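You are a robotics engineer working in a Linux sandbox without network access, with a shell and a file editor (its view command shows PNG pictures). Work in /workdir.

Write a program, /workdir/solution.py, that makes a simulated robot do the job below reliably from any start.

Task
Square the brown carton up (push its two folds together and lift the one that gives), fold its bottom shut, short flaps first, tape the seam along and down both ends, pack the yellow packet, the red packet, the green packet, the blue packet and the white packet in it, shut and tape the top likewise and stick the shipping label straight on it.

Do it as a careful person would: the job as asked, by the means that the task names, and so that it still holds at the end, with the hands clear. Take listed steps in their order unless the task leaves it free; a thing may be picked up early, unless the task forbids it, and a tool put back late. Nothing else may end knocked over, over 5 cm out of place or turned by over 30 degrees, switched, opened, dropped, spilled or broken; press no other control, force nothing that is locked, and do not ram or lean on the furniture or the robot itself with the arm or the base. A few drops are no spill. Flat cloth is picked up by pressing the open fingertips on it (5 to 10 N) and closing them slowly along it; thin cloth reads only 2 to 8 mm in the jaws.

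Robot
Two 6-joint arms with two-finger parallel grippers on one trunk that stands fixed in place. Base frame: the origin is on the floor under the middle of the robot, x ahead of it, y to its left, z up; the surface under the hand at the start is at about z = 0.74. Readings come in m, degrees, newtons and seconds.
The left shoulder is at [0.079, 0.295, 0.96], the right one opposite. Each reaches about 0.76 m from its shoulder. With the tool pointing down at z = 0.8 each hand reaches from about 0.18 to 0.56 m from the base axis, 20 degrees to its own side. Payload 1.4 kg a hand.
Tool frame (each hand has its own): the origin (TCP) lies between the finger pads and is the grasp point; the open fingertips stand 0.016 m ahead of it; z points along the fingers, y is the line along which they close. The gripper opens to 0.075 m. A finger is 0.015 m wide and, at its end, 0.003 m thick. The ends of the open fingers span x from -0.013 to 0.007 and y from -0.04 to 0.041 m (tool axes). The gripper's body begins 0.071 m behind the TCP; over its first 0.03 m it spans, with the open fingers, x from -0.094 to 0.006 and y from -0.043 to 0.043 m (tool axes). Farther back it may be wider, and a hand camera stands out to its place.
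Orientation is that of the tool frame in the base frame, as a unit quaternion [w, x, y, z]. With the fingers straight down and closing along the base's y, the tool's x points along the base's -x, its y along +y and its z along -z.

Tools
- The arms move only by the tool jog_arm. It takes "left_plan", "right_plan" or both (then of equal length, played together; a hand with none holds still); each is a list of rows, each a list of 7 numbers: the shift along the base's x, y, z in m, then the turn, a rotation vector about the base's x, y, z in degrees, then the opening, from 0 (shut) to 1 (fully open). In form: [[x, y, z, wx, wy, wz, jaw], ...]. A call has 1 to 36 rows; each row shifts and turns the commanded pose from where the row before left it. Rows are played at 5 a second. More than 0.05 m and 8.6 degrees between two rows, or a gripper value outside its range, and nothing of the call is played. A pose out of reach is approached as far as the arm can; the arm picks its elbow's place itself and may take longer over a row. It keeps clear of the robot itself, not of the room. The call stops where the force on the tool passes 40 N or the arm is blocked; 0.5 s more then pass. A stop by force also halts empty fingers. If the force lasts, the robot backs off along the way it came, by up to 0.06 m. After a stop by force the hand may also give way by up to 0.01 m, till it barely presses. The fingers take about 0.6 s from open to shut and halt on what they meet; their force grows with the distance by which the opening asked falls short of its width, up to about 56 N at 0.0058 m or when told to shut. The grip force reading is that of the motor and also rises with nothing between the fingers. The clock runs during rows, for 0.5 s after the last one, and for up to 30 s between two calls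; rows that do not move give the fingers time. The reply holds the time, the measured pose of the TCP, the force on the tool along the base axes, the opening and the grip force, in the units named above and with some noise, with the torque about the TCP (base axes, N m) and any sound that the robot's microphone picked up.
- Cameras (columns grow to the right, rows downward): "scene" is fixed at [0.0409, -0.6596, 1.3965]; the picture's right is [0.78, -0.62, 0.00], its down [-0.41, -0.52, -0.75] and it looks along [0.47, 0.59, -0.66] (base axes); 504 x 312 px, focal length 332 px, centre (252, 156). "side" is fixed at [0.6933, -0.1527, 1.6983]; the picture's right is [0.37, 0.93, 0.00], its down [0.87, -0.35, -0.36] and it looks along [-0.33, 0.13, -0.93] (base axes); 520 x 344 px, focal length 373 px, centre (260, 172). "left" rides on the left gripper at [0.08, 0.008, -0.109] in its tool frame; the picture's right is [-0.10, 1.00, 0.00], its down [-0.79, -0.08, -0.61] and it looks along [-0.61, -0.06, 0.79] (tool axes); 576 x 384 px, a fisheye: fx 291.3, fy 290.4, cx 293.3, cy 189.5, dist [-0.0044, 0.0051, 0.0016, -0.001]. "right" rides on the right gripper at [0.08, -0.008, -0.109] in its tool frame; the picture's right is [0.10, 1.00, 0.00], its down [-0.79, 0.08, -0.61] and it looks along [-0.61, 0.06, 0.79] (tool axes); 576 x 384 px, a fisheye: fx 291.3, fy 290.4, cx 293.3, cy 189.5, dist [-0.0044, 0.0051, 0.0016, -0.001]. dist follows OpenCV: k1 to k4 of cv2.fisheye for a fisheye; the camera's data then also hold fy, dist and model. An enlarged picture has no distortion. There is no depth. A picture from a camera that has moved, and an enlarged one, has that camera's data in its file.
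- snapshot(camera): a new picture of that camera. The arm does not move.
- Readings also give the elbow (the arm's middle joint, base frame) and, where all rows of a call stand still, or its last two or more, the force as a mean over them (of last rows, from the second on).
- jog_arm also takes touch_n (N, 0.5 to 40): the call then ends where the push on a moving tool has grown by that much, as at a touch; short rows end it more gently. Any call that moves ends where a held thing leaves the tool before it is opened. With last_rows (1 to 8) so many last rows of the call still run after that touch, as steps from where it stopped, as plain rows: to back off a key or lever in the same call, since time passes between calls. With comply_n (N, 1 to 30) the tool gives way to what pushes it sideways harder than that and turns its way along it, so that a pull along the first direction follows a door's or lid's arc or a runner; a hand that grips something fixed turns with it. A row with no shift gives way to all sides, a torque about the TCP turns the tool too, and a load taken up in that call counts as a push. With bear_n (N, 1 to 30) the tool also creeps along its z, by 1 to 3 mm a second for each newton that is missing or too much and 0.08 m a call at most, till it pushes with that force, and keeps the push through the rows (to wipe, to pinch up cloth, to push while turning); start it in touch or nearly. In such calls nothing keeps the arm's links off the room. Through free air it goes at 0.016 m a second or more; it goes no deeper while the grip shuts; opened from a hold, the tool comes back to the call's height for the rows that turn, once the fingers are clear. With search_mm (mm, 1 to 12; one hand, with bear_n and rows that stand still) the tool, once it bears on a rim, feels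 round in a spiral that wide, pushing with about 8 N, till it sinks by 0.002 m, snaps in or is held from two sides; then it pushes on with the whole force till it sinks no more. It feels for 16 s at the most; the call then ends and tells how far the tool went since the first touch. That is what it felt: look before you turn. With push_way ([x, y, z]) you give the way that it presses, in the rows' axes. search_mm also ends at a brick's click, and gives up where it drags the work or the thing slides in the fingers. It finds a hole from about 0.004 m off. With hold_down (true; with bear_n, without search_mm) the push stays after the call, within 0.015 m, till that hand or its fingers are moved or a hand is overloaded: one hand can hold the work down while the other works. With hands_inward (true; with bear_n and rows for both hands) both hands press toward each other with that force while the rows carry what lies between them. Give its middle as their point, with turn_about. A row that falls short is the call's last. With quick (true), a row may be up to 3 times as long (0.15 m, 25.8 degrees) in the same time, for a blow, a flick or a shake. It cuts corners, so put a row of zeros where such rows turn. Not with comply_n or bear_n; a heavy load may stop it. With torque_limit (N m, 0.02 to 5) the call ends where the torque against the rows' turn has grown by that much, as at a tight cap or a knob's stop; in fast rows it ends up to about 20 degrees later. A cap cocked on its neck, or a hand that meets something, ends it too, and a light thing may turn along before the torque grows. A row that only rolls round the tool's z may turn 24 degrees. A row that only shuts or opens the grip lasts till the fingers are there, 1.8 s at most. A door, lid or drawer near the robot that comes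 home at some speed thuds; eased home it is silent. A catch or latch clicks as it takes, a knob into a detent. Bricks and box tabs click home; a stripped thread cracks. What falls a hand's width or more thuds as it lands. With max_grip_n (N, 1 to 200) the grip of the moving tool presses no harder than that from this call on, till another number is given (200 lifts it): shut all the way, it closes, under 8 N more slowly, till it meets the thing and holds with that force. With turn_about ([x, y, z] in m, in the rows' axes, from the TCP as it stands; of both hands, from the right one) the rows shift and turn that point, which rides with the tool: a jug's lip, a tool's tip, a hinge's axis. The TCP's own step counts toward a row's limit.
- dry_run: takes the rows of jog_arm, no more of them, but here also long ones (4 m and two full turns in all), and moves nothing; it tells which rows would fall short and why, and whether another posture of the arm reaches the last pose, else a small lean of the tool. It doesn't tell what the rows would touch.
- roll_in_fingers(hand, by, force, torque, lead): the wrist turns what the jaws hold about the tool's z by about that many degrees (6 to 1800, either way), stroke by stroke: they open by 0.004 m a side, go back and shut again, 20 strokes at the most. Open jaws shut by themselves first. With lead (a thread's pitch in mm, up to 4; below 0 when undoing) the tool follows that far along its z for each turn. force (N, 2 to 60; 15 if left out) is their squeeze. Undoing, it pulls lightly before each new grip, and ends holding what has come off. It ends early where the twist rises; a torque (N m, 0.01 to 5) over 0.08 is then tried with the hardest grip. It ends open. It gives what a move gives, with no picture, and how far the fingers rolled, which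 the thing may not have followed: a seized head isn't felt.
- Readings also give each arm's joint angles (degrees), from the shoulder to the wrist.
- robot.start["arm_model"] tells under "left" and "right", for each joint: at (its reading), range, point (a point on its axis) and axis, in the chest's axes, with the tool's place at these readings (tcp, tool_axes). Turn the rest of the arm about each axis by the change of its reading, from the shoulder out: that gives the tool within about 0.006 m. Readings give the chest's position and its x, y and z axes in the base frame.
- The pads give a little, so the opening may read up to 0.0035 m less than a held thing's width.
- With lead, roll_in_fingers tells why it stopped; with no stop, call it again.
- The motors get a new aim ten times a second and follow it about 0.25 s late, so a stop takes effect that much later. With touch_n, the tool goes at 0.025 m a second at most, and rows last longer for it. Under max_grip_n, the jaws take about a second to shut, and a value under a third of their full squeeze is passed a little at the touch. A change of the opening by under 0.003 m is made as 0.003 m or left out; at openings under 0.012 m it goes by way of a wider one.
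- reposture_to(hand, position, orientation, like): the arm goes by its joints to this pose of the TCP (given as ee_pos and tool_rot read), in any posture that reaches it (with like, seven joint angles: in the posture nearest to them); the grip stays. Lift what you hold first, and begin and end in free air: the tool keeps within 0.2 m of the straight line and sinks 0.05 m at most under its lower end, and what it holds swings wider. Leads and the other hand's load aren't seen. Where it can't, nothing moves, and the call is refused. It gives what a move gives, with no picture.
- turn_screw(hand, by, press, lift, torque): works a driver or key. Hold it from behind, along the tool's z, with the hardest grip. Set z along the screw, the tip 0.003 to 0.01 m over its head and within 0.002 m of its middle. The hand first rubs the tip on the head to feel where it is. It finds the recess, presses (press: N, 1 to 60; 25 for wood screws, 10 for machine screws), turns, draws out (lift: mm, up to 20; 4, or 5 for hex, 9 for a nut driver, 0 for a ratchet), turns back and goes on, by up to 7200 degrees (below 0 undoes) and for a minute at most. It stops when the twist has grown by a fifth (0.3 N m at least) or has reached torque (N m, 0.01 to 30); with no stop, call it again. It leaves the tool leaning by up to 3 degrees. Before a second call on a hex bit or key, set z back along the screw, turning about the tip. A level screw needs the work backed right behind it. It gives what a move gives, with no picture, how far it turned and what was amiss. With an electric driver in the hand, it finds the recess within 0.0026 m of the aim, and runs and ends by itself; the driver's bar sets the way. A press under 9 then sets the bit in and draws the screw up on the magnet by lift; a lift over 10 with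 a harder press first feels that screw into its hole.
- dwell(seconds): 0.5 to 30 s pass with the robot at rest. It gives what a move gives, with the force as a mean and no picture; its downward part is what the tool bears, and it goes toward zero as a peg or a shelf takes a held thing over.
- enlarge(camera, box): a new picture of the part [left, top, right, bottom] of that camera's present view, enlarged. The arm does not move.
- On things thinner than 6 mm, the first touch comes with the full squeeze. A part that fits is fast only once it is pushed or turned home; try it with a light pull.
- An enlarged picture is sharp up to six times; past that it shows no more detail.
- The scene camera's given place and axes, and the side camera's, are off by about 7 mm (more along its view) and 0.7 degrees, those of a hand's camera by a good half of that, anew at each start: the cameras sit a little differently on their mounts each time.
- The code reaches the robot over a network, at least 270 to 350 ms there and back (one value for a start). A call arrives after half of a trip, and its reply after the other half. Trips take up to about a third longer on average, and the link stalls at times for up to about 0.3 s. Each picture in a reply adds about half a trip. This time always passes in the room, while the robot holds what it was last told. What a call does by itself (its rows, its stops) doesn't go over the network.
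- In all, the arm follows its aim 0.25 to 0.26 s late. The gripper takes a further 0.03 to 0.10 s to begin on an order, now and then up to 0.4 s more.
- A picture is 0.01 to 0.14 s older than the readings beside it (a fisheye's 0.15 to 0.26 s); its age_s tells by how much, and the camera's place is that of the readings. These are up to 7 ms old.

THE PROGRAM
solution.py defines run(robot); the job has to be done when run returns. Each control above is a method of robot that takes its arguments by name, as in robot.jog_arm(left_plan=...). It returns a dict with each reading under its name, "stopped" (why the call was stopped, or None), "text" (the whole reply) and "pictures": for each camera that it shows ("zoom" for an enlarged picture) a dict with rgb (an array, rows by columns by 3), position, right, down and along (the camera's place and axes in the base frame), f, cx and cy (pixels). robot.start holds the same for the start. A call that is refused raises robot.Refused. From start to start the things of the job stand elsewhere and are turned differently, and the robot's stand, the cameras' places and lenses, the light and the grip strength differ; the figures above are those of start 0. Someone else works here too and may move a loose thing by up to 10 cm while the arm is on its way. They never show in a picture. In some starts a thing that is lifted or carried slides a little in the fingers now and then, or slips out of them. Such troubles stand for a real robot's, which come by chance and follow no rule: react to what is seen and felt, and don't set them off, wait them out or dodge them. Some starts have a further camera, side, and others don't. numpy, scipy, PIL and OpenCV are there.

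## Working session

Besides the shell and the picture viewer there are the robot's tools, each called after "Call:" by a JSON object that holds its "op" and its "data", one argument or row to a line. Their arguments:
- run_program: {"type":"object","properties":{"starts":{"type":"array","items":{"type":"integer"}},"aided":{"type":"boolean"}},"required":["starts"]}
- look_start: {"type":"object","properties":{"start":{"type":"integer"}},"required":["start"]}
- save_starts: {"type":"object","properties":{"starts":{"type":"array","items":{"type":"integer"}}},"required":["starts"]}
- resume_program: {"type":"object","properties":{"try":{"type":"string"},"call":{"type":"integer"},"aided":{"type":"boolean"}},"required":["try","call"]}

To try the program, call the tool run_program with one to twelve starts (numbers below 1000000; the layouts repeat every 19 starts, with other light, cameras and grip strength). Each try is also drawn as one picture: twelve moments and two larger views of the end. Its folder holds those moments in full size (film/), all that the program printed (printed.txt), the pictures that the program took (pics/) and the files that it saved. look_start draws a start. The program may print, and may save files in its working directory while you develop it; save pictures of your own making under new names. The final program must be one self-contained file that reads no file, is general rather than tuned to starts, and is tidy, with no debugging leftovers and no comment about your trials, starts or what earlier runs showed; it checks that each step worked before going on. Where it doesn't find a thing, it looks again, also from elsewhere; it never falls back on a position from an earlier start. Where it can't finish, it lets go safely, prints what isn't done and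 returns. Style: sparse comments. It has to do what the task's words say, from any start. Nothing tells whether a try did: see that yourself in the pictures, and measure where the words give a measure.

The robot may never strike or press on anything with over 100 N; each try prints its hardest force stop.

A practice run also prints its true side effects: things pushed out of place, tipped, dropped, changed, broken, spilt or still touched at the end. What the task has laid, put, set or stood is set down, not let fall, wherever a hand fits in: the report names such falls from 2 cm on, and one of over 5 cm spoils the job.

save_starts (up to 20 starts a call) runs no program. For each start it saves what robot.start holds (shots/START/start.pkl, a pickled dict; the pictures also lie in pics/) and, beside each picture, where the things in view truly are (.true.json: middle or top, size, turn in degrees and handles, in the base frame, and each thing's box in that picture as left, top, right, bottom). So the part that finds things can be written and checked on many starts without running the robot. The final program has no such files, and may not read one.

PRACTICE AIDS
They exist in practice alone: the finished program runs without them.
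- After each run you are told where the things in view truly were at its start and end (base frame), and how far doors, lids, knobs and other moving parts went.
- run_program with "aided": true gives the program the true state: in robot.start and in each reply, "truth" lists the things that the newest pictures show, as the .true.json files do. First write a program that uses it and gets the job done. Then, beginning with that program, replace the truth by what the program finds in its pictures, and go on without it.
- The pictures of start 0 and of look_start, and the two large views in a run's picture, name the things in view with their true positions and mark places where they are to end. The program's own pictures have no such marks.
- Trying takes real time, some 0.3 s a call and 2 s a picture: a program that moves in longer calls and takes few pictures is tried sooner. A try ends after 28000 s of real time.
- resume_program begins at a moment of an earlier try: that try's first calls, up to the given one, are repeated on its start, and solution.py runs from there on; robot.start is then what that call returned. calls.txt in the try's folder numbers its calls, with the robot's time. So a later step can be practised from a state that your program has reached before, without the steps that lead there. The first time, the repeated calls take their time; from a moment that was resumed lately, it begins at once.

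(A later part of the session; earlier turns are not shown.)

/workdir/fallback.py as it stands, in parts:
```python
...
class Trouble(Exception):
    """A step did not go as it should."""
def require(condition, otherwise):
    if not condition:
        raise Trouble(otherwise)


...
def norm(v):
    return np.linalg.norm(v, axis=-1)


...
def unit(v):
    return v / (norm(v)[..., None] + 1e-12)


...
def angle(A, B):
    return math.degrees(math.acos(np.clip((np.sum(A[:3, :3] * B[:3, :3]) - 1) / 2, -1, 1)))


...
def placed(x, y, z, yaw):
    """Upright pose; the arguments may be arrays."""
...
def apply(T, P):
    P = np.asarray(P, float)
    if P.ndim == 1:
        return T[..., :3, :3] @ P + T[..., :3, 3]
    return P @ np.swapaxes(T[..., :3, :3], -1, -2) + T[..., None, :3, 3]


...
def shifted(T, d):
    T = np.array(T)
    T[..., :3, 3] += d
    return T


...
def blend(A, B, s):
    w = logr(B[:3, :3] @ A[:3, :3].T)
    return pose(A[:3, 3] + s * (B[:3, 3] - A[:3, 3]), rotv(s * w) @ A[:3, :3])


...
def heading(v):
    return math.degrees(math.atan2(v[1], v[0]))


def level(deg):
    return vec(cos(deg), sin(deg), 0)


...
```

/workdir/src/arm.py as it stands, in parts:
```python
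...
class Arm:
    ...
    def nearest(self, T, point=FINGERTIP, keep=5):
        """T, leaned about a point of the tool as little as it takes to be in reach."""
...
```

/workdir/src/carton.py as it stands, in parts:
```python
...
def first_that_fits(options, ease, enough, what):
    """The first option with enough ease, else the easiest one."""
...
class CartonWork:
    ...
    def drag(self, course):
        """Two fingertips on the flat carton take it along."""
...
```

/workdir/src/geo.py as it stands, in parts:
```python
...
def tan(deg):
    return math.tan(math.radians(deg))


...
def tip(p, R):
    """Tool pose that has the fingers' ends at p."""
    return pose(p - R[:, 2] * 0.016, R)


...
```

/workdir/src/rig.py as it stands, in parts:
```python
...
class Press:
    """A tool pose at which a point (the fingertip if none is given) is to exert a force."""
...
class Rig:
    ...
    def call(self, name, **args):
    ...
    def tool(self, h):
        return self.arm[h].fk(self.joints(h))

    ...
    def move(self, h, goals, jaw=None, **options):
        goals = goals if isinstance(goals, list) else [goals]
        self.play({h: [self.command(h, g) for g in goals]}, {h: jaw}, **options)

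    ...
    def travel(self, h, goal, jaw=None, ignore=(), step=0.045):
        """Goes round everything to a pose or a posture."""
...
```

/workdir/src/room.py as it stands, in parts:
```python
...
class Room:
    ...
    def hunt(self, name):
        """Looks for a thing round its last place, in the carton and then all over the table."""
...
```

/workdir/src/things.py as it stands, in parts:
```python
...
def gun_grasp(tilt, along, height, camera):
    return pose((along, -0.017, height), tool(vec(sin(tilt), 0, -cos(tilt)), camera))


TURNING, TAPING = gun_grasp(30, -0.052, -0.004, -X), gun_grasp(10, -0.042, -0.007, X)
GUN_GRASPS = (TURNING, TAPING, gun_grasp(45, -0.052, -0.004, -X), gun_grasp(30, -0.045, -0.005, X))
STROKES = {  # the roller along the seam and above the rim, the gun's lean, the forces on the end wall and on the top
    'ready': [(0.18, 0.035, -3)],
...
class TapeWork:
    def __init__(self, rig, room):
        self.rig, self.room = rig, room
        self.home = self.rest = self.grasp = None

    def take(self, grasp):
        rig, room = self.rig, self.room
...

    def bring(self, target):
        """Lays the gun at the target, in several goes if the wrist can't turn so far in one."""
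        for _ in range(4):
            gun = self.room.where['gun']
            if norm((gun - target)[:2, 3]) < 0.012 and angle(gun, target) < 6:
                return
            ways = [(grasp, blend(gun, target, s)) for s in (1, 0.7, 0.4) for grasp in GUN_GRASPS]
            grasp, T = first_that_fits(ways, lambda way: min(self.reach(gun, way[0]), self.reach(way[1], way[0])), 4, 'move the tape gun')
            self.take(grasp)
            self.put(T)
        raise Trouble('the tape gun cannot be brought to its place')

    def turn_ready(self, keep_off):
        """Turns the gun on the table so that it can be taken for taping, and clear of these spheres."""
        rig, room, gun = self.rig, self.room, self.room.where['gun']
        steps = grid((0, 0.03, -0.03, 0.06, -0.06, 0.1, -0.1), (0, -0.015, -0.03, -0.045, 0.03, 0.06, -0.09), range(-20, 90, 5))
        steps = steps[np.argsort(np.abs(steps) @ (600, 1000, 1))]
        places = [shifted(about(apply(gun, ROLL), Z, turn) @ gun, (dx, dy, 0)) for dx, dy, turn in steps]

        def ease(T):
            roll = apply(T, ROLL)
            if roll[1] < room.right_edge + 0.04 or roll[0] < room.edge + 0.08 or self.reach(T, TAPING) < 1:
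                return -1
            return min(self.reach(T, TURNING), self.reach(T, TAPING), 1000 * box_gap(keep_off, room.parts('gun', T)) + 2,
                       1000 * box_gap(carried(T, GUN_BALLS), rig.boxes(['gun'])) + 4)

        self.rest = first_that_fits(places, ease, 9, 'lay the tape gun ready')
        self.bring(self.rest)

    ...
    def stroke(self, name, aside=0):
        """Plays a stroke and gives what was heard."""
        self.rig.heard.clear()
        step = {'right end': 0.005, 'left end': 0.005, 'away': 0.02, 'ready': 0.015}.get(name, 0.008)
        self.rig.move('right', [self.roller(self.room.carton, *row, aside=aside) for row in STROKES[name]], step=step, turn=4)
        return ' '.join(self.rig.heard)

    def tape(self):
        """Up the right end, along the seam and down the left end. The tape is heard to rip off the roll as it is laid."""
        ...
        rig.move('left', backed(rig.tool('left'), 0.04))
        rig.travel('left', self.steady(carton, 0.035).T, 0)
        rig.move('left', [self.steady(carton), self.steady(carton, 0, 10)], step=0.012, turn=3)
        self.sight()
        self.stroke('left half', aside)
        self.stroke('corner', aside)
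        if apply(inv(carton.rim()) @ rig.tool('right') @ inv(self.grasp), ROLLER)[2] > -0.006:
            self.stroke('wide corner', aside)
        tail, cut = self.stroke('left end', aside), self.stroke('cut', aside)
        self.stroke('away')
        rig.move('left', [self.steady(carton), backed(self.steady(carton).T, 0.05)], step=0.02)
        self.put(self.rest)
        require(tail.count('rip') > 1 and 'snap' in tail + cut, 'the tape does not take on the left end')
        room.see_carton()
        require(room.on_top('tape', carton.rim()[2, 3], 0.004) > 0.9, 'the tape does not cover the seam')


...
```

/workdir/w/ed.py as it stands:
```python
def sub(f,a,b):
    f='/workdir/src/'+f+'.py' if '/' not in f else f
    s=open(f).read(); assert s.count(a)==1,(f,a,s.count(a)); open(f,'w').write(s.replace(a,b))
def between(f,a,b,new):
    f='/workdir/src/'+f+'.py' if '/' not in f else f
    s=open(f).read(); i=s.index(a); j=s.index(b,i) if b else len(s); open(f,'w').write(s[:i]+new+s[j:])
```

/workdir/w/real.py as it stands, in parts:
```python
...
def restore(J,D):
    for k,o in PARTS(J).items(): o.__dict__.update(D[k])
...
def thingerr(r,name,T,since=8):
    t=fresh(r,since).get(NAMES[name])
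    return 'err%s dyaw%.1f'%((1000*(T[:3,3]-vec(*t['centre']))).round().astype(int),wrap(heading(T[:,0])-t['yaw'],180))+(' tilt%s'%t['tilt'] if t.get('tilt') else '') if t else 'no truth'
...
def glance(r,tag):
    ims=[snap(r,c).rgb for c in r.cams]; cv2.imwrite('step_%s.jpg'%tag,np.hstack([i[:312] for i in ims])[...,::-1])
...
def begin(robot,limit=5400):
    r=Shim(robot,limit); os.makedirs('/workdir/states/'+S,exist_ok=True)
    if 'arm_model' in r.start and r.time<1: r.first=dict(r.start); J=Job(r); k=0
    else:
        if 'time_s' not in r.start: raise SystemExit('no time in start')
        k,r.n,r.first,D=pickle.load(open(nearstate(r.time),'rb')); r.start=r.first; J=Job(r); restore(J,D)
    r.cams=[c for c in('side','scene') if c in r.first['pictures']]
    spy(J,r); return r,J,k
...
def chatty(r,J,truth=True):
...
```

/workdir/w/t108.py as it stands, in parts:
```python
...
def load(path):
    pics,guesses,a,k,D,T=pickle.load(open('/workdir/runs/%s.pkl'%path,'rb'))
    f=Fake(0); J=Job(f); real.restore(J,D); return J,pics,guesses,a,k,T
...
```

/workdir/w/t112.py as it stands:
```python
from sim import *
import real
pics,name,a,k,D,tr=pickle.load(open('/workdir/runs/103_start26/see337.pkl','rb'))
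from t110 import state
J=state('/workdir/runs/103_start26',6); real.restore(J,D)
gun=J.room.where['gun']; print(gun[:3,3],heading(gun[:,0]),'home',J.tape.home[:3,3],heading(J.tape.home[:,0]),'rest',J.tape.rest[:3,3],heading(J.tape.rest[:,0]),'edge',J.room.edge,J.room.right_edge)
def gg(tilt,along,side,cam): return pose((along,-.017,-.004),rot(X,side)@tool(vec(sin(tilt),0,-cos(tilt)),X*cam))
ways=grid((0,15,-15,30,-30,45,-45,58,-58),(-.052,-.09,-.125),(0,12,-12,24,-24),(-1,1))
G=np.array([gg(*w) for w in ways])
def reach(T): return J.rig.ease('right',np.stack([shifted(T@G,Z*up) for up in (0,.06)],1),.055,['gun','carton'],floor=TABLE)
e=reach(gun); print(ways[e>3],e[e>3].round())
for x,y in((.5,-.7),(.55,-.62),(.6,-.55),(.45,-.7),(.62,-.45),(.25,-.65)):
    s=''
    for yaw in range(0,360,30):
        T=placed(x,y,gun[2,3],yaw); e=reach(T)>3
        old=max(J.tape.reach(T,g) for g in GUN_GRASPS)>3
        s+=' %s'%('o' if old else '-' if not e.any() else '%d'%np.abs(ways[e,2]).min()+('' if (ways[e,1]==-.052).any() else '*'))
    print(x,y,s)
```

```bash
cd /workdir/w; sed -n 1,162p ../src/geo.py | grep -n "^def \|^[A-Z]" | cut -c1-150; grep -n -A22 "def nearest" ../src/arm.py; grep -n -A6 "^def tip\|^def tool" ../src/geo.py ../src/arm.py
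```

```text
13:X, Y, Z = np.eye(3)
14:HANDS = ('left', 'right')
15:SIDE = {'left': -1, 'right': 1}
16:OTHER = {'left': 'right', 'right': 'left'}
17:TABLE = 0.74
24:def require(condition, otherwise):
31:def vec(*a):
35:def sin(deg):
39:def cos(deg):
43:def tan(deg):
47:def norm(v):
51:def dot(a, b):
55:def unit(v):
59:def rotv(v):
63:def rot(axis, deg):
67:def logr(R):
71:def angle(A, B):
75:def pose(p=(0, 0, 0), R=np.eye(3)):
81:def placed(x, y, z, yaw):
92:def inv(T):
97:def apply(T, P):
104:def about(point, axis, deg):
109:def shifted(T, d):
115:def backed(T, d):
120:def tool(z, x):
127:def tip(p, R):
132:def blend(A, B, s):
137:def wrap(a, period=360.0):
141:def heading(v):
145:def level(deg):
149:def grid(*axes):
122:    def nearest(self, T, point=FINGERTIP, keep=5):
123-        """T, leaned about a point of the tool as little as it takes to be in reach."""
124-        C = np.tile(T, (len(LEANS), 1, 1))
125-        C[:, :3, :3] = T[:3, :3] @ LEANS
126-        C[:, :3, 3] = apply(T, point) - C[:, :3, :3] @ point
127-        margin = self.ik(C)[1]
128-        first = np.argmax(margin >= min(keep, margin.max()))
129-        ring = slice(0, 1) if first == 0 else slice(first, first + 26 - (first - 1) % 26)
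130-        return C[ring][margin[ring].argmax()]
131-
132-    def give(self, q, point, force):
133-        """How far (degrees) the command has to lead q to exert this force at this point."""
134-        _, pts, axes = self.frames(q)
135-        lever = np.asarray(point)[..., None, :] - pts
136-        return dot(np.cross(axes, lever), np.asarray(force)[..., None, :]) / STIFFNESS
137-
138-    def error(self, q):
139-        """How far (degrees) the joints stand from what their motors read: zero offset, sag and play."""
140-        lever = self.give(q, apply(self.fk(q), vec(-0.04, 0, -0.1)), -Z) * STIFFNESS
141-        return self.offset + SAG * lever + PLAY * np.tanh(lever / 0.005)
142-
143-    def cancelling(self, offset):
144-        """The shift of the base that makes up for these offsets in the middle of the work space."""
../src/geo.py:120:def tool(z, x):
../src/geo.py-121-    """Orientation with the fingers along z and the camera side as near to x as can be."""
../src/geo.py-122-    z = unit(z)
../src/geo.py-123-    x = unit(x - dot(x, z)[..., None] * z)
../src/geo.py-124-    return np.stack([x, np.cross(z, x), z], -1)
../src/geo.py-125-
../src/geo.py-126-
../src/geo.py:127:def tip(p, R):
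../src/geo.py-128-    """Tool pose that has the fingers' ends at p."""
../src/geo.py-129-    return pose(p - R[:, 2] * 0.016, R)
../src/geo.py-130-
../src/geo.py-131-
../src/geo.py-132-def blend(A, B, s):
../src/geo.py-133-    w = logr(B[:3, :3] @ A[:3, :3].T)
```

```bash
cd /workdir/w; cat > /tmp/e.py <<'E'
from ed import *
between('things','''    def bring(self, target):''','''    def turn_ready(''','''    def drag(self, target):
        """A fingertip on the roll draws the gun toward the target."""
        rig, gun = self.rig, self.room.where['gun']
        hub, way = apply(gun, ROLL + Z * 0.027), apply(target, ROLL) - apply(gun, ROLL)
        way, out = way * min(1, 0.14 / norm(way)), level(heading(hub - rig.arm['right'].base))
        path = [rig.arm['right'].nearest(tip(hub + s * way, tool(out * tan(30) - Z, -out)), keep=8) for s in np.linspace(0, 1, 6)]
        rig.travel('right', shifted(path[0], Z * 0.05), 0)
        rig.move('right', [shifted(path[0], Z * 0.01), Press(path[0], -Z * 12)], step=0.008, hold=1)
        self.room.put('gun', shifted(gun, way))
        rig.move('right', [Press(T, 5 * unit(way) - Z * 12) for T in path], step=0.008, hold=1)
        rig.move('right', [path[-1], shifted(path[-1], Z * 0.06)], step=0.012)
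        self.room.hunt('gun')

    def bring(self, target):
        """Lays the gun at the target, in several goes if the wrist can't turn so far in one."""
        for _ in range(6):
            gun = self.room.where['gun']
            if norm((gun - target)[:2, 3]) < 0.012 and angle(gun, target) < 6:
                return
            if norm((gun - target)[:2, 3]) > 0.04 and max(self.reach(gun, grasp) for grasp in GUN_GRASPS) < 2:
                self.drag(target)
                continue
            ways = [(grasp, blend(gun, target, s)) for s in (1, 0.7, 0.4) for grasp in GUN_GRASPS]
            grasp, T = first_that_fits(ways, lambda way: min(self.reach(gun, way[0]), self.reach(way[1], way[0])), 4, 'move the tape gun')
            self.take(grasp)
            self.put(T)
        raise Trouble('the tape gun cannot be brought to its place')

''')
E
PYTHONPATH=. python3 /tmp/e.py; grep -n "self.base" ../src/arm.py | head -3; cat > ../solution.py <<'E'
import sys; sys.path.insert(0,'/workdir/w')
from real import *
def run(robot):
    r,J,k=begin(robot); r.n=355
    restore(J,pickle.load(open('/workdir/runs/103_start26/fit355.pkl','rb'))[4]); J.rig.call('dwell',seconds=.5)
    J.rig.unsure['left']=True
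    chatty(r,J,False)
    J.tape.bring(J.tape.rest); glance(r,'a'); print(thingerr(r,'gun',J.tape.rest))
E
```

```text
64:        self.base = np.array(model['point'][0]) * (1, 1, 0) + chest
80:        shoulder = self.base + 0.02 * out
91:        pts = np.stack([self.base + 0 * out, shoulder, elbow, knuckle, wrist, wrist], -2)
```

Call:
{"op": "resume_program", "data": {
  "try": "103_start26",
  "call": 355,
  "aided": true
}}

```text
start 26: the program crashed; ended at 843 s after 67 calls; force stops 0; side effects: none; picture: runs/104_start26/film.png
truly, at the start (base frame, m): brown carton middle [0.281, -0.166, 0.742], turned -94.0 degrees; yellow packet middle [0.199, 0.052, 0.757], turned 10.0 degrees; brown carton inside top [0.236, -0.163, 0.828], turned -94.0 degrees; red packet middle [0.342, 0.185, 0.757], turned 63.0 degrees; green packet middle [0.321, 0.049, 0.757], turned 26.0 degrees; blue packet middle [0.206, 0.214, 0.757], turned -143.0 degrees; white packet middle [0.481, -0.099, 0.757], turned -91.0 degrees; shipping label middle [0.53, 0.044, 0.815], turned -59.0 degrees; brown carton left wall middle [0.283, -0.131, 0.749], turned to 2.0 degrees (shut 90.0, open 0.0); brown carton left bottom flap middle [0.193, -0.124, 0.749], turned to 0.0 degrees (shut 90.0, open 0.0); label feeder middle [0.552, 0.058, 0.777], turned -59.0 degrees; brown carton front bottom flap middle [0.187, -0.159, 0.742], turned to 0.0 degrees (shut 90.0, open 0.0); black pommel middle [0.393, 0.398, 0.754], turned 180.0 degrees; brown carton left top flap middle [0.373, -0.137, 0.749], turned to 0.0 degrees (shut 90.0, open 0.0); brown carton front top flap middle [0.374, -0.172, 0.742], turned to 0.0 degrees (shut 90.0, open 0.0); black pommel middle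 [0.473, 0.398, 0.754], turned 180.0 degrees
truly, at the end (base frame, m): brown carton middle [0.332, -0.219, 0.876], turned -38.0 degrees; yellow packet middle [0.199, 0.052, 0.757], turned 10.0 degrees; brown carton inside top [0.385, -0.15, 0.921], turned -38.0 degrees; red packet middle [0.342, 0.185, 0.757], turned 63.0 degrees; green packet middle [0.321, 0.049, 0.757], turned 26.0 degrees; blue packet middle [0.206, 0.214, 0.757], turned -143.0 degrees; white packet middle [0.423, 0.127, 0.757], turned 20.0 degrees; shipping label middle [0.53, 0.044, 0.815], turned -59.0 degrees; red tape gun middle [0.367, -0.616, 0.769], turned 76.0 degrees; guide bush middle [0.393, 0.46, 0.749], turned -90.0 degrees; plunger middle [0.393, 0.53, 0.786], turned -90.0 degrees; black pommel middle [0.393, 0.398, 0.754], turned 180.0 degrees; brown carton right wall middle [0.483, -0.228, 0.876], turned to 87.9 degrees (shut 90.0, open 0.0); guide bush middle [0.473, 0.46, 0.749], turned -90.0 degrees; plunger middle [0.473, 0.53, 0.786], turned -90.0 degrees; black pommel middle [0.473, 0.398, 0.754], turned 180.0 degrees
truly, parts that move: brown carton left wall turns from 90 (shut) to 0 (open) degrees: 2 at the start, 2 to 135 on the way, 87.9 at the end; brown carton left bottom flap turns from 90 (shut) to 0 (open) degrees: 0 at the start, 0 to 116.9 on the way, 88.9 at the end; brown carton front bottom flap turns from 90 (shut) to 0 (open) degrees: 0 at the start, -1.5 to 90.3 on the way, 53.1 at the end; brown carton left top flap turns from 90 (shut) to 0 (open) degrees: 0 at the start, 0 to 1.4 on the way, 1 at the end; brown carton front top flap turns from 90 (shut) to 0 (open) degrees: 0 at the start, 0 to 7.4 on the way, 0.2 at the end; brown carton back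 wall turns from 90 (shut) to 0 (open) degrees: 178 at the start, 45 to 178 on the way, 92.1 at the end; brown carton back top flap turns from 90 (shut) to 0 (open) degrees: 0 at the start, -2.5 to 3.1 on the way, 0.9 at the end; brown carton back bottom flap turns from 90 (shut) to 0 (open) degrees: 0 at the start, -9.6 to 89.9 on the way, 48.9 at the end
Traceback (most recent call last):
  File "solution.py", line 8, in run
    J.tape.bring(J.tape.rest); glance(r,'a'); print(thingerr(r,'gun',J.tape.rest))
    ~~~~~~~~~~~~^^^^^^^^^^^^^
  File "/workdir/src/things.py", line 300, in bring
    raise Trouble('the tape gun cannot be brought to its place')
geo.Trouble: the tape gun cannot be brought to its place
```

```bash
cd /workdir; ./lc . '' 60 200; ls $(./last)
```

```text
state /workdir/states/26/574.0.pkl 678.0
 #357 r[ 0.512 -0.66 0.847] e[0 4 1] 1° F[0 0 2]
 #358 r[ 0.503 -0.657 0.79 ] e[10 -7 20] 3° F[-4 4 20]
 #359 r[ 0.388 -0.6 0.789] e[ 35 -25 16] 10° F[ 5 -2 11]
 #360 r[ 0.39 -0.601 0.854] e[ 2 -2 -2] 1° F[ 1 0 -5]
 #361 l[0.284 0.455 1.007] e[ 14 -15 24] 7° F[5 2 2]
 #363 r[ 0.359 -0.557 0.913] e[ 2 -2 0] 1° F[ 4 -4 0]
 #366 r[ 0.291 -0.616 0.897] e[ 0 -1 0] 2° F[-2 4 1]
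 #368 see gun True [ 0.415 -0.647] err[ 2 -5 0] dyaw0.9
 #369 r[ 0.415 -0.608 0.847] e[-2 3 1] 2° F[-2 0 2]
 #370 r[ 0.411 -0.605 0.794] e[ 11 -10 16] 4° F[-4 2 26]
 #371 r[ 0.339 -0.575 0.791] e[ 35 -26 15] 10° F[ 6 -3 9]
 #372 r[ 0.341 -0.574 0.854] e[ 2 -2 -2] 1° F[ 0 0 -3]
 #373 r[ 0.306 -0.581 0.917] e[ 3 0 -2] 2° F[ 0 -1 -3]
 #376 r[ 0.41 -0.535 0.883] e[ 2 2 -5] 2° F[-8 1 1]
 #378 see gun True [ 0.369 -0.62 ] err[ 3 -4 0] dyaw0.3
 #379 r[ 0.364 -0.583 0.843] e[-4 1 -3] 2° F[ 6 -4 -1]
 #380 r[ 0.362 -0.578 0.793] e[10 -9 12] 4° F[-4 4 26]
 #381 r[ 0.345 -0.574 0.794] e[ 42 -24 17] 12° F[ 7 0 13]
 #382 r[ 0.341 -0.574 0.854] e[ 3 -2 -2] 1° F[ 1 0 -4]
 #383 r[ 0.382 -0.531 0.91 ] e[ 4 0 -2] 2° F[-1 -2 -2]
 #386 r[ 0.277 -0.593 0.935] e[-2 0 -3] 2° F[-1 1 1]
 #388 see gun True [ 0.368 -0.62 ] err[ 4 -5 0] dyaw0.4
 #389 r[ 0.365 -0.578 0.842] e[-1 5 -4] 2° F[ 6 -4 0]
 #390 r[ 0.36 -0.575 0.792] e[10 -7 12] 3° F[-6 7 28]
 #391 r[ 0.346 -0.572 0.794] e[ 43 -22 17] 12° F[ 6 1 16]
 #392 r[ 0.341 -0.573 0.854] e[ 3 -1 -3] 1° F[ 1 0 -4]
 #393 r[ 0.263 -0.557 0.875] e[ 6 -4 -1] 2° F[ 3 -2 0]
 #396 r[ 0.364 -0.568 0.966] e[ 2 1 -1] 2° F[-6 2 -4]
 #398 see gun True [ 0.366 -0.62 ] err[ 2 -5 0] dyaw1.0
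 #399 r[ 0.362 -0.583 0.846] e[-3 1 0] 2° F[0 1 4]
 #400 r[ 0.356 -0.576 0.791] e[ 9 -8 11] 3° F[-7 6 26]
 #401 r[ 0.337 -0.571 0.79 ] e[ 34 -22 14] 10° F[ 5 0 15]
 #402 r[ 0.342 -0.572 0.854] e[ 3 0 -2] 1° F[ 0 0 -3]
 #403 r[ 0.3 -0.562 0.909] e[ 0 -3 -4] 2° F[ 3 -3 -2]
 #406 r[ 0.202 -0.719 0.945] e[-2 0 -4] 2° F[0 8 0]
 #410 see gun True [ 0.367 -0.62 ] err[ 3 -5 0] dyaw0.5
 #411 r[ 0.363 -0.578 0.842] e[-2 6 -4] 1° F[ 5 -4 -2]
 #412 r[ 0.359 -0.577 0.792] e[10 -8 12] 3° F[-5 6 29]
 #413 r[ 0.345 -0.573 0.794] e[ 41 -24 17] 12° F[ 6 2 16]
 #414 r[ 0.341 -0.573 0.854] e[ 3 -1 -3] 1° F[ 1 -1 -4]
 #415 r[ 0.285 -0.52 0.888] e[ 3 0 -4] 1° F[ 2 -3 0]
 #418 r[ 0.383 -0.536 0.896] e[-2 1 -3] 2° F[-5 0 1]
 #422 see gun True [ 0.371 -0.62 ] err[ 4 -4 0] dyaw1.5
calls.txt
film
film.png
log.txt
pics
printed.txt
see368.pkl
see378.pkl
see388.pkl
see398.pkl
see410.pkl
see422.pkl
solution.py
```

```bash
cd /workdir/w; cat > /tmp/e.py <<'E'
from ed import *
sub('things','''GUN_GRASPS = (TURNING, TAPING, gun_grasp(45, -0.052, -0.004, -X), gun_grasp(30, -0.045, -0.005, X))
''','''GUN_GRASPS = (TURNING, TAPING, gun_grasp(45, -0.052, -0.004, -X), gun_grasp(30, -0.045, -0.005, X),
              gun_grasp(-22, -0.06, -0.004, X), gun_grasp(-12, -0.055, -0.004, -X))
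''')
sub('things','''Press(path[0], -Z * 12)]''','''Press(path[0], -Z * 9)]''')
sub('things','''Press(T, 5 * unit(way) - Z * 12)''','''Press(T, 6 * unit(way) - Z * 10)''')
sub('things','''> 0.04 and max(self.reach''','''> 0.06 and max(self.reach''')
E
PYTHONPATH=. python3 /tmp/e.py; cat >> t112.py <<'E'
print()
for x,y in((.5,-.7),(.45,-.66),(.4,-.64),(.36,-.62),(.33,-.6)):
    print(x,y,*['%4d'%max(J.tape.reach(placed(x,y,gun[2,3],yaw),g) for g in GUN_GRASPS) for yaw in range(0,360,30)])
E
timeout 300 python3 t112.py | tail -5
```

```text
0.5 -0.7   40  -62  -96  -68  -45  -51  -34  -49  -45   40   40   40
0.45 -0.66   40    7  -17  -12  -26  -16   -3   12   18   40   40   40
0.4 -0.64   40   27   23   25   30   38   38   33   31   40   40   40
0.36 -0.62   40   31   34   38   38   38   38   38   35   40   39   39
0.33 -0.6   40   35   38   38   38   38   38   38   36   39   38   39
```

Call:
{"op": "resume_program", "data": {
  "try": "103_start26",
  "call": 355,
  "aided": true
}}

```text
start 26: the program ran to its end; ended at 739 s after 29 calls; force stops 0; side effects: none; picture: runs/105_start26/film.png
truly, at the start (base frame, m): brown carton middle [0.281, -0.166, 0.742], turned -94.0 degrees; yellow packet middle [0.199, 0.052, 0.757], turned 10.0 degrees; brown carton inside top [0.236, -0.163, 0.828], turned -94.0 degrees; red packet middle [0.342, 0.185, 0.757], turned 63.0 degrees; green packet middle [0.321, 0.049, 0.757], turned 26.0 degrees; blue packet middle [0.206, 0.214, 0.757], turned -143.0 degrees; white packet middle [0.481, -0.099, 0.757], turned -91.0 degrees; shipping label middle [0.53, 0.044, 0.815], turned -59.0 degrees; brown carton left wall middle [0.283, -0.131, 0.749], turned to 2.0 degrees (shut 90.0, open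 0.0); brown carton left bottom flap middle [0.193, -0.124, 0.749], turned to 0.0 degrees (shut 90.0, open 0.0); label feeder middle [0.552, 0.058, 0.777], turned -59.0 degrees; brown carton front bottom flap middle [0.187, -0.159, 0.742], turned to 0.0 degrees (shut 90.0, open 0.0); black pommel middle [0.393, 0.398, 0.754], turned 180.0 degrees; brown carton left top flap middle [0.373, -0.137, 0.749], turned to 0.0 degrees (shut 90.0, open 0.0); brown carton front top flap middle [0.374, -0.172, 0.742], turned to 0.0 degrees (shut 90.0, open 0.0); black pommel middle [0.473, 0.398, 0.754], turned 180.0 degrees
truly, at the end (base frame, m): brown carton middle [0.332, -0.219, 0.876], turned -38.0 degrees; yellow packet middle [0.199, 0.052, 0.757], turned 10.0 degrees; brown carton inside top [0.385, -0.15, 0.921], turned -38.0 degrees; red packet middle [0.342, 0.185, 0.757], turned 63.0 degrees; green packet middle [0.321, 0.049, 0.757], turned 26.0 degrees; blue packet middle [0.206, 0.214, 0.757], turned -143.0 degrees; white packet middle [0.423, 0.127, 0.757], turned 20.0 degrees; shipping label middle [0.53, 0.044, 0.815], turned -59.0 degrees; red tape gun middle [0.314, -0.575, 0.769], turned 9.0 degrees; guide bush middle [0.393, 0.46, 0.749], turned -90.0 degrees; plunger middle [0.393, 0.53, 0.786], turned -90.0 degrees; black pommel middle [0.393, 0.398, 0.754], turned 180.0 degrees; guide bush middle [0.473, 0.46, 0.749], turned -90.0 degrees; plunger middle [0.473, 0.53, 0.786], turned -90.0 degrees; black pommel middle [0.473, 0.398, 0.754], turned 180.0 degrees; guide bush middle [0.553, 0.46, 0.749], turned -90.0 degrees
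truly, parts that move: brown carton left wall turns from 90 (shut) to 0 (open) degrees: 2 at the start, 2 to 87.9 on the way, 87.9 at the end; brown carton left bottom flap turns from 90 (shut) to 0 (open) degrees: 0 at the start, 0 to 88.9 on the way, 88.9 at the end; brown carton front bottom flap turns from 90 (shut) to 0 (open) degrees: 0 at the start, 0 to 53.1 on the way, 53.1 at the end; brown carton left top flap turns from 90 (shut) to 0 (open) degrees: 0 at the start, 0 to 1 on the way, 1 at the end; brown carton front top flap turns from 90 (shut) to 0 (open) degrees: 0 at the start, 0 to 0.2 on the way, 0.2 at the end; brown carton right bottom flap turns from 90 (shut) to 0 (open) degrees: 88.8 at the start, 88.8 to 88.8 on the way, 88.8 at the end; brown carton back bottom flap turns from 90 (shut) to 0 (open) degrees: 48.9 at the start, 48.9 to 48.9 on the way, 48.9 at the end; brown carton right wall turns from 90 (shut) to 0 (open) degrees: 87.9 at the start, 87.9 to 87.9 on the way, 87.9 at the end
```

```bash
cd /workdir; ./lc . '' 60 200
```

```text
state /workdir/states/26/574.0.pkl 678.0
 #357 r[ 0.513 -0.659 0.846] e[1 6 0] 2° F[-10 7 -1]
 #358 r[ 0.503 -0.656 0.791] e[ 6 -3 15] 2° F[-1 0 17]
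 #359 r[ 0.386 -0.601 0.789] e[ 34 -25 15] 10° F[ 5 -2 11]
 #360 r[ 0.39 -0.601 0.855] e[ 1 -2 -2] 1° F[ 1 0 -4]
 #361 l[0.284 0.455 1.007] e[ 14 -14 25] 6° F[4 3 3]
 #363 r[ 0.358 -0.557 0.912] e[ 1 -2 0] 1° F[ 4 -4 -1]
 #366 r[ 0.29 -0.617 0.898] e[-1 -2 0] 2° F[-4 7 -2]
 #368 see gun True [ 0.414 -0.647] err[ 2 -4 0] dyaw0.6
 #369 r[ 0.414 -0.707 0.85 ] e[2 0 1] 1° F[-10 7 -1]
 #371 see gun True [ 0.415 -0.647] err[ 3 -4 0] dyaw1.0
 #372 r[ 0.409 -0.706 0.796] e[-4 2 2] 1° F[0 1 1]
 #373 r[ 0.41 -0.715 0.76 ] e[-3 -7 11] 2° F[ 0 -2 11]
 #374 r[ 0.41 -0.716 0.76 ] e[ -5 -12 19] 4° F[ 0 -3 18]
 #375 r[ 0.412 -0.717 0.759] e[ -3 -13 18] 4° F[-1 0 16]
 #376 r[ 0.415 -0.712 0.774] e[ 0 -2 -7] 1° F[ 2 0 -8]
 #377 r[ 0.252 -0.619 0.81 ] e[ 0 -4 -3] 1° F[ 6 -6 -8]
 #378 r[ 0.25 -0.616 0.78 ] e[-2 -1 3] 1° F[-1 0 -2]
 #379 r[ 0.25 -0.616 0.761] e[-3 -1 8] 1° F[-1 2 15]
 #380 r[ 0.249 -0.616 0.76 ] e[-2 -2 11] 1° F[ 0 0 20]
 #381 r[ 0.25 -0.619 0.757] e[-1 -4 8] 1° F[-2 0 14]
 #382 r[ 0.253 -0.618 0.836] e[ 2 -4 -3] 1° F[ 1 0 -3]
err[ -9 -12 0] dyaw1.2
```

```bash
cd /workdir/w; sed -i 's/gun_grasp(-22, -0.06, -0.004, X)/gun_grasp(-17, -0.06, -0.002, X)/' ../src/things.py; cd ..; grep -E "roller|sight|weight|!!|== step (6|7|15|16) |on_top" runs/103_start36/log.txt | cut -c1-170; for s in 19 20 21 22 30 34 35; do echo $s $(grep -E "roller (left end|cut)" runs/103_start$s/log.txt | sed 's/roller//; s/lean.*//' | tr '\n' '|'); done
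```

```text
== step 6 taping the bottom call 318 t671
   sight droop 0.3 shift [-0.9  0.   3.4]
   weight 5.19
   sight droop 2.2 shift [1.2 0.  3.4]
      roller right end [rip rip] a138 w-1 z19 lean-2 side-0 yaw1 F[-7. -3. -8.] tq[ 0.07 -0.1   0.05] o0.0218
      roller right half [rip, rip, rip] a-12 w-0 z14 lean0 side-1 yaw1 F[5. 1. 4.] tq[0.07 0.14 0.08] o0.0218
   sight droop 2.4 shift [1.1 0.  3.4]
      roller left half [rip, rip, rip, rip, rip] a-141 w-4 z5 lean48 side1 yaw0 F[ 5. -3. -7.] tq[-0.07  0.19  0.09] o0.0218
      roller corner [] a-145 w-3 z-13 lean48 side1 yaw0 F[ 2.  1. -0.] tq[-0.06  0.21  0.12] o0.0218
      roller left end [] a-118 w-7 z-55 lean50 side1 yaw-4 F[-3. -1.  0.] tq[-0.12  0.7  -0.03] o0.0218
      roller cut [snap] a-172 w1 z-38 lean30 side-0 yaw0 F[ 4. -3. -8.] tq[0.07 0.21 0.13] o0.0218
      roller away [] a102 w-2 z63 lean1 side-0 yaw-1 F[ -6.  -1. -10.] tq[ 0.08 -0.02 -0.13] o0.0218
!! TROUBLE taping the bottom : the tape does not take on the left end ['seal:79', 'tape:370', 'require:26'] call 365
   sight droop 0.3 shift [-0.1  0.   2.3]
   weight 4.59
   sight droop 2.4 shift [2.  0.  2.3]
      roller right end [rip rip] a138 w0 z20 lean-3 side-1 yaw0 F[-9. -3. -9.] tq[ 0.09 -0.1  -0.02] o0.0218
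      roller right half [rip, rip, rip, rip] a-12 w-1 z13 lean-0 side-0 yaw1 F[4. 1. 6.] tq[-0.09  0.27  0.1 ] o0.0218
   sight droop 1.9 shift [1.5 0.  2.3]
      roller left half [rip, rip, rip, rip, rip] a-144 w-3 z3 lean48 side1 yaw1 F[ 5. -2. -7.] tq[-0.08  0.25  0.09] o0.0218
      roller corner [] a-147 w-2 z-15 lean48 side1 yaw0 F[ 1.  0. -0.] tq[-0.09  0.25  0.12] o0.0218
      roller left end [rip, rip] a-120 w-6 z-57 lean50 side1 yaw-4 F[-4. -2.  1.] tq[-0.17  0.78 -0.06] o0.0218
      roller cut [snap] a-171 w2 z-38 lean30 side-0 yaw0 F[ 3. -4. -9.] tq[0.11 0.21 0.12] o0.0218
      roller away [] a100 w1 z64 lean0 side-0 yaw-1 F[-6. -2. -9.] tq[ 0.1  -0.01 -0.12] o0.0218
   on_top tape 1.00
== step 7 turning it over call 463 t977
   on_top tape 0.00
   on_top lit 0.97
   on_top tape 0.00
   on_top lit 0.18
== step 15 taping the top call 713 t1533
   sight droop 0.3 shift [-1.8  0.   1.6]
   weight 3.95
   sight droop 3.0 shift [0.9 0.  1.6]
      roller right end [rip, snap, rip, snap, rip rip] a138 w-1 z15 lean-4 side0 yaw-0 F[ -0.   0. -10.] tq[ 0.1  -0.1  -0.05] o0.0218
      roller right half [rip, rip, rip] a-15 w-3 z12 lean-1 side0 yaw1 F[5. 0. 5.] tq[-0.06  0.22  0.06] o0.0218
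   sight droop 3.2 shift [1.  0.  1.6]
      roller left half [rip, rip, rip, rip, rip] a-144 w-7 z-1 lean47 side2 yaw1 F[ 6. -5. -5.] tq[-0.11  0.22  0.13] o0.0218
      roller corner [] a-147 w-3 z-18 lean47 side1 yaw0 F[2. 1. 1.] tq[-0.06  0.21  0.13] o0.0218
      roller left end [] a-127 w-5 z-64 lean48 side1 yaw-2 F[-4. -1.  3.] tq[-0.15  0.94  0.01] o0.0218
      roller cut [snap, rip, snap] a-171 w-1 z-42 lean30 side0 yaw0 F[  2.   2. -10.] tq[0.13 0.19 0.16] o0.0218
      roller away [] a98 w-1 z62 lean-1 side-0 yaw-1 F[-7. -2. -8.] tq[ 0.03 -0.04 -0.11] o0.0218
!! TROUBLE taping the top : the tape does not take on the left end ['seal:79', 'tape:370', 'require:26'] call 761
   sight droop 0.2 shift [-0.3  0.   1.5]
   weight 4.52
   sight droop 2.6 shift [1.4 0.  1.5]
      roller right end [rip rip] a137 w2 z16 lean-4 side-1 yaw0 F[ 2.  0. -8.] tq[ 0.07 -0.07  0.02] o0.0218
      roller right half [rip, rip, rip] a-17 w-1 z11 lean-2 side0 yaw0 F[6. 2. 3.] tq[-0.07  0.28  0.09] o0.0218
   sight droop 3.0 shift [2.4 0.  1.5]
      roller left half [rip, rip, rip, rip, rip] a-145 w-5 z1 lean47 side1 yaw0 F[ 4. -5. -4.] tq[-0.1   0.26  0.11] o0.0218
      roller corner [] a-147 w-3 z-17 lean47 side1 yaw-0 F[ 1. -0.  1.] tq[-0.13  0.26  0.13] o0.0218
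      roller left end [rip, rip, snap, rip] a-127 w-6 z-65 lean47 side1 yaw-3 F[-4.  0.  2.] tq[-0.23  0.95  0.01] o0.0218
      roller cut [rip, snap] a-173 w-0 z-41 lean29 side-0 yaw0 F[  1.   1. -10.] tq[0.13 0.19 0.11] o0.0218
      roller away [] a101 w-0 z63 lean-0 side-0 yaw-1 F[-7. -2. -7.] tq[ 0.04  0.01 -0.11] o0.0218
   on_top tape 1.00
== step 16 sticking the label on call 849 t1834
19 left end [rip, rip] a-126 w-1 z-60 | cut [snap] a-171 w2 z-40 | left end [rip, rip, snap, rip] a-131 w3 z-62 | cut [snap, rip, snap] a-172 w7 z-40 |
20 left end [rip, rip] a-124 w-3 z-57 | cut [snap] a-171 w2 z-38 | left end [rip, rip, snap, rip] a-131 w-0 z-63 | cut [snap, rip, snap] a-171 w1 z-40 |
21 left end [rip, rip] a-125 w-2 z-60 | cut [snap] a-168 w1 z-39 | left end [rip, rip, snap, rip] a-126 w-6 z-63 | cut [snap] a-167 w-1 z-38 |
22 left end [rip, rip] a-128 w-2 z-56 | cut [snap] a-172 w2 z-36 | left end [rip, rip, snap, rip] a-128 w-4 z-61 | cut [snap, rip, snap] a-171 w1 z-38 |
30 left end [rip, rip] a-125 w-4 z-57 | cut [snap] a-173 w3 z-39 | left end [rip, rip, snap, rip] a-131 w-2 z-59 | cut [snap] a-176 w2 z-38 |
34 left end [rip, rip] a-123 w-2 z-57 | cut [snap] a-170 w3 z-38 | left end [rip, rip, snap, rip] a-129 w-1 z-63 | cut [rip, snap] a-172 w3 z-42 |
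35 left end [rip, rip] a-124 w-3 z-57 | cut [snap] a-174 w3 z-39 | left end [rip, rip, snap, rip] a-135 w-2 z-65 | cut [rip, snap] a-174 w2 z-43 |
```

```bash
cd /workdir/w; cat > /tmp/e.py <<'E'
from ed import *
sub('things','''        self.home = self.rest = self.grasp = None
''','''        self.home = self.rest = self.grasp = None
        self.misses = 0
''')
sub('things','''        tail, cut = self.stroke('left end', aside), self.stroke('cut', aside)
''','''        aside += (0.003, 0.008, -0.004)[self.misses % 3]
        tail, cut = self.stroke('left end', aside), self.stroke('cut', aside)
        taken = tail.count('rip') > 1 and 'snap' in tail + cut
        self.misses += not taken
''')
sub('things','''        require(tail.count('rip') > 1 and 'snap' in tail + cut, 'the tape does not take on the left end')
''','''        require(taken, 'the tape does not take on the left end')
''')
E
PYTHONPATH=. python3 /tmp/e.py; cd ..; ls runs/103_start36/film; cat runs/103_start36/printed.txt | head
```

```text
00_0s.png
01_70s.png
02_170s.png
03_329s.png
04_579s.png
05_785s.png
06_1082s.png
07_1319s.png
08_1612s.png
09_1829s.png
10_1952s.png
11_1980s.png
```

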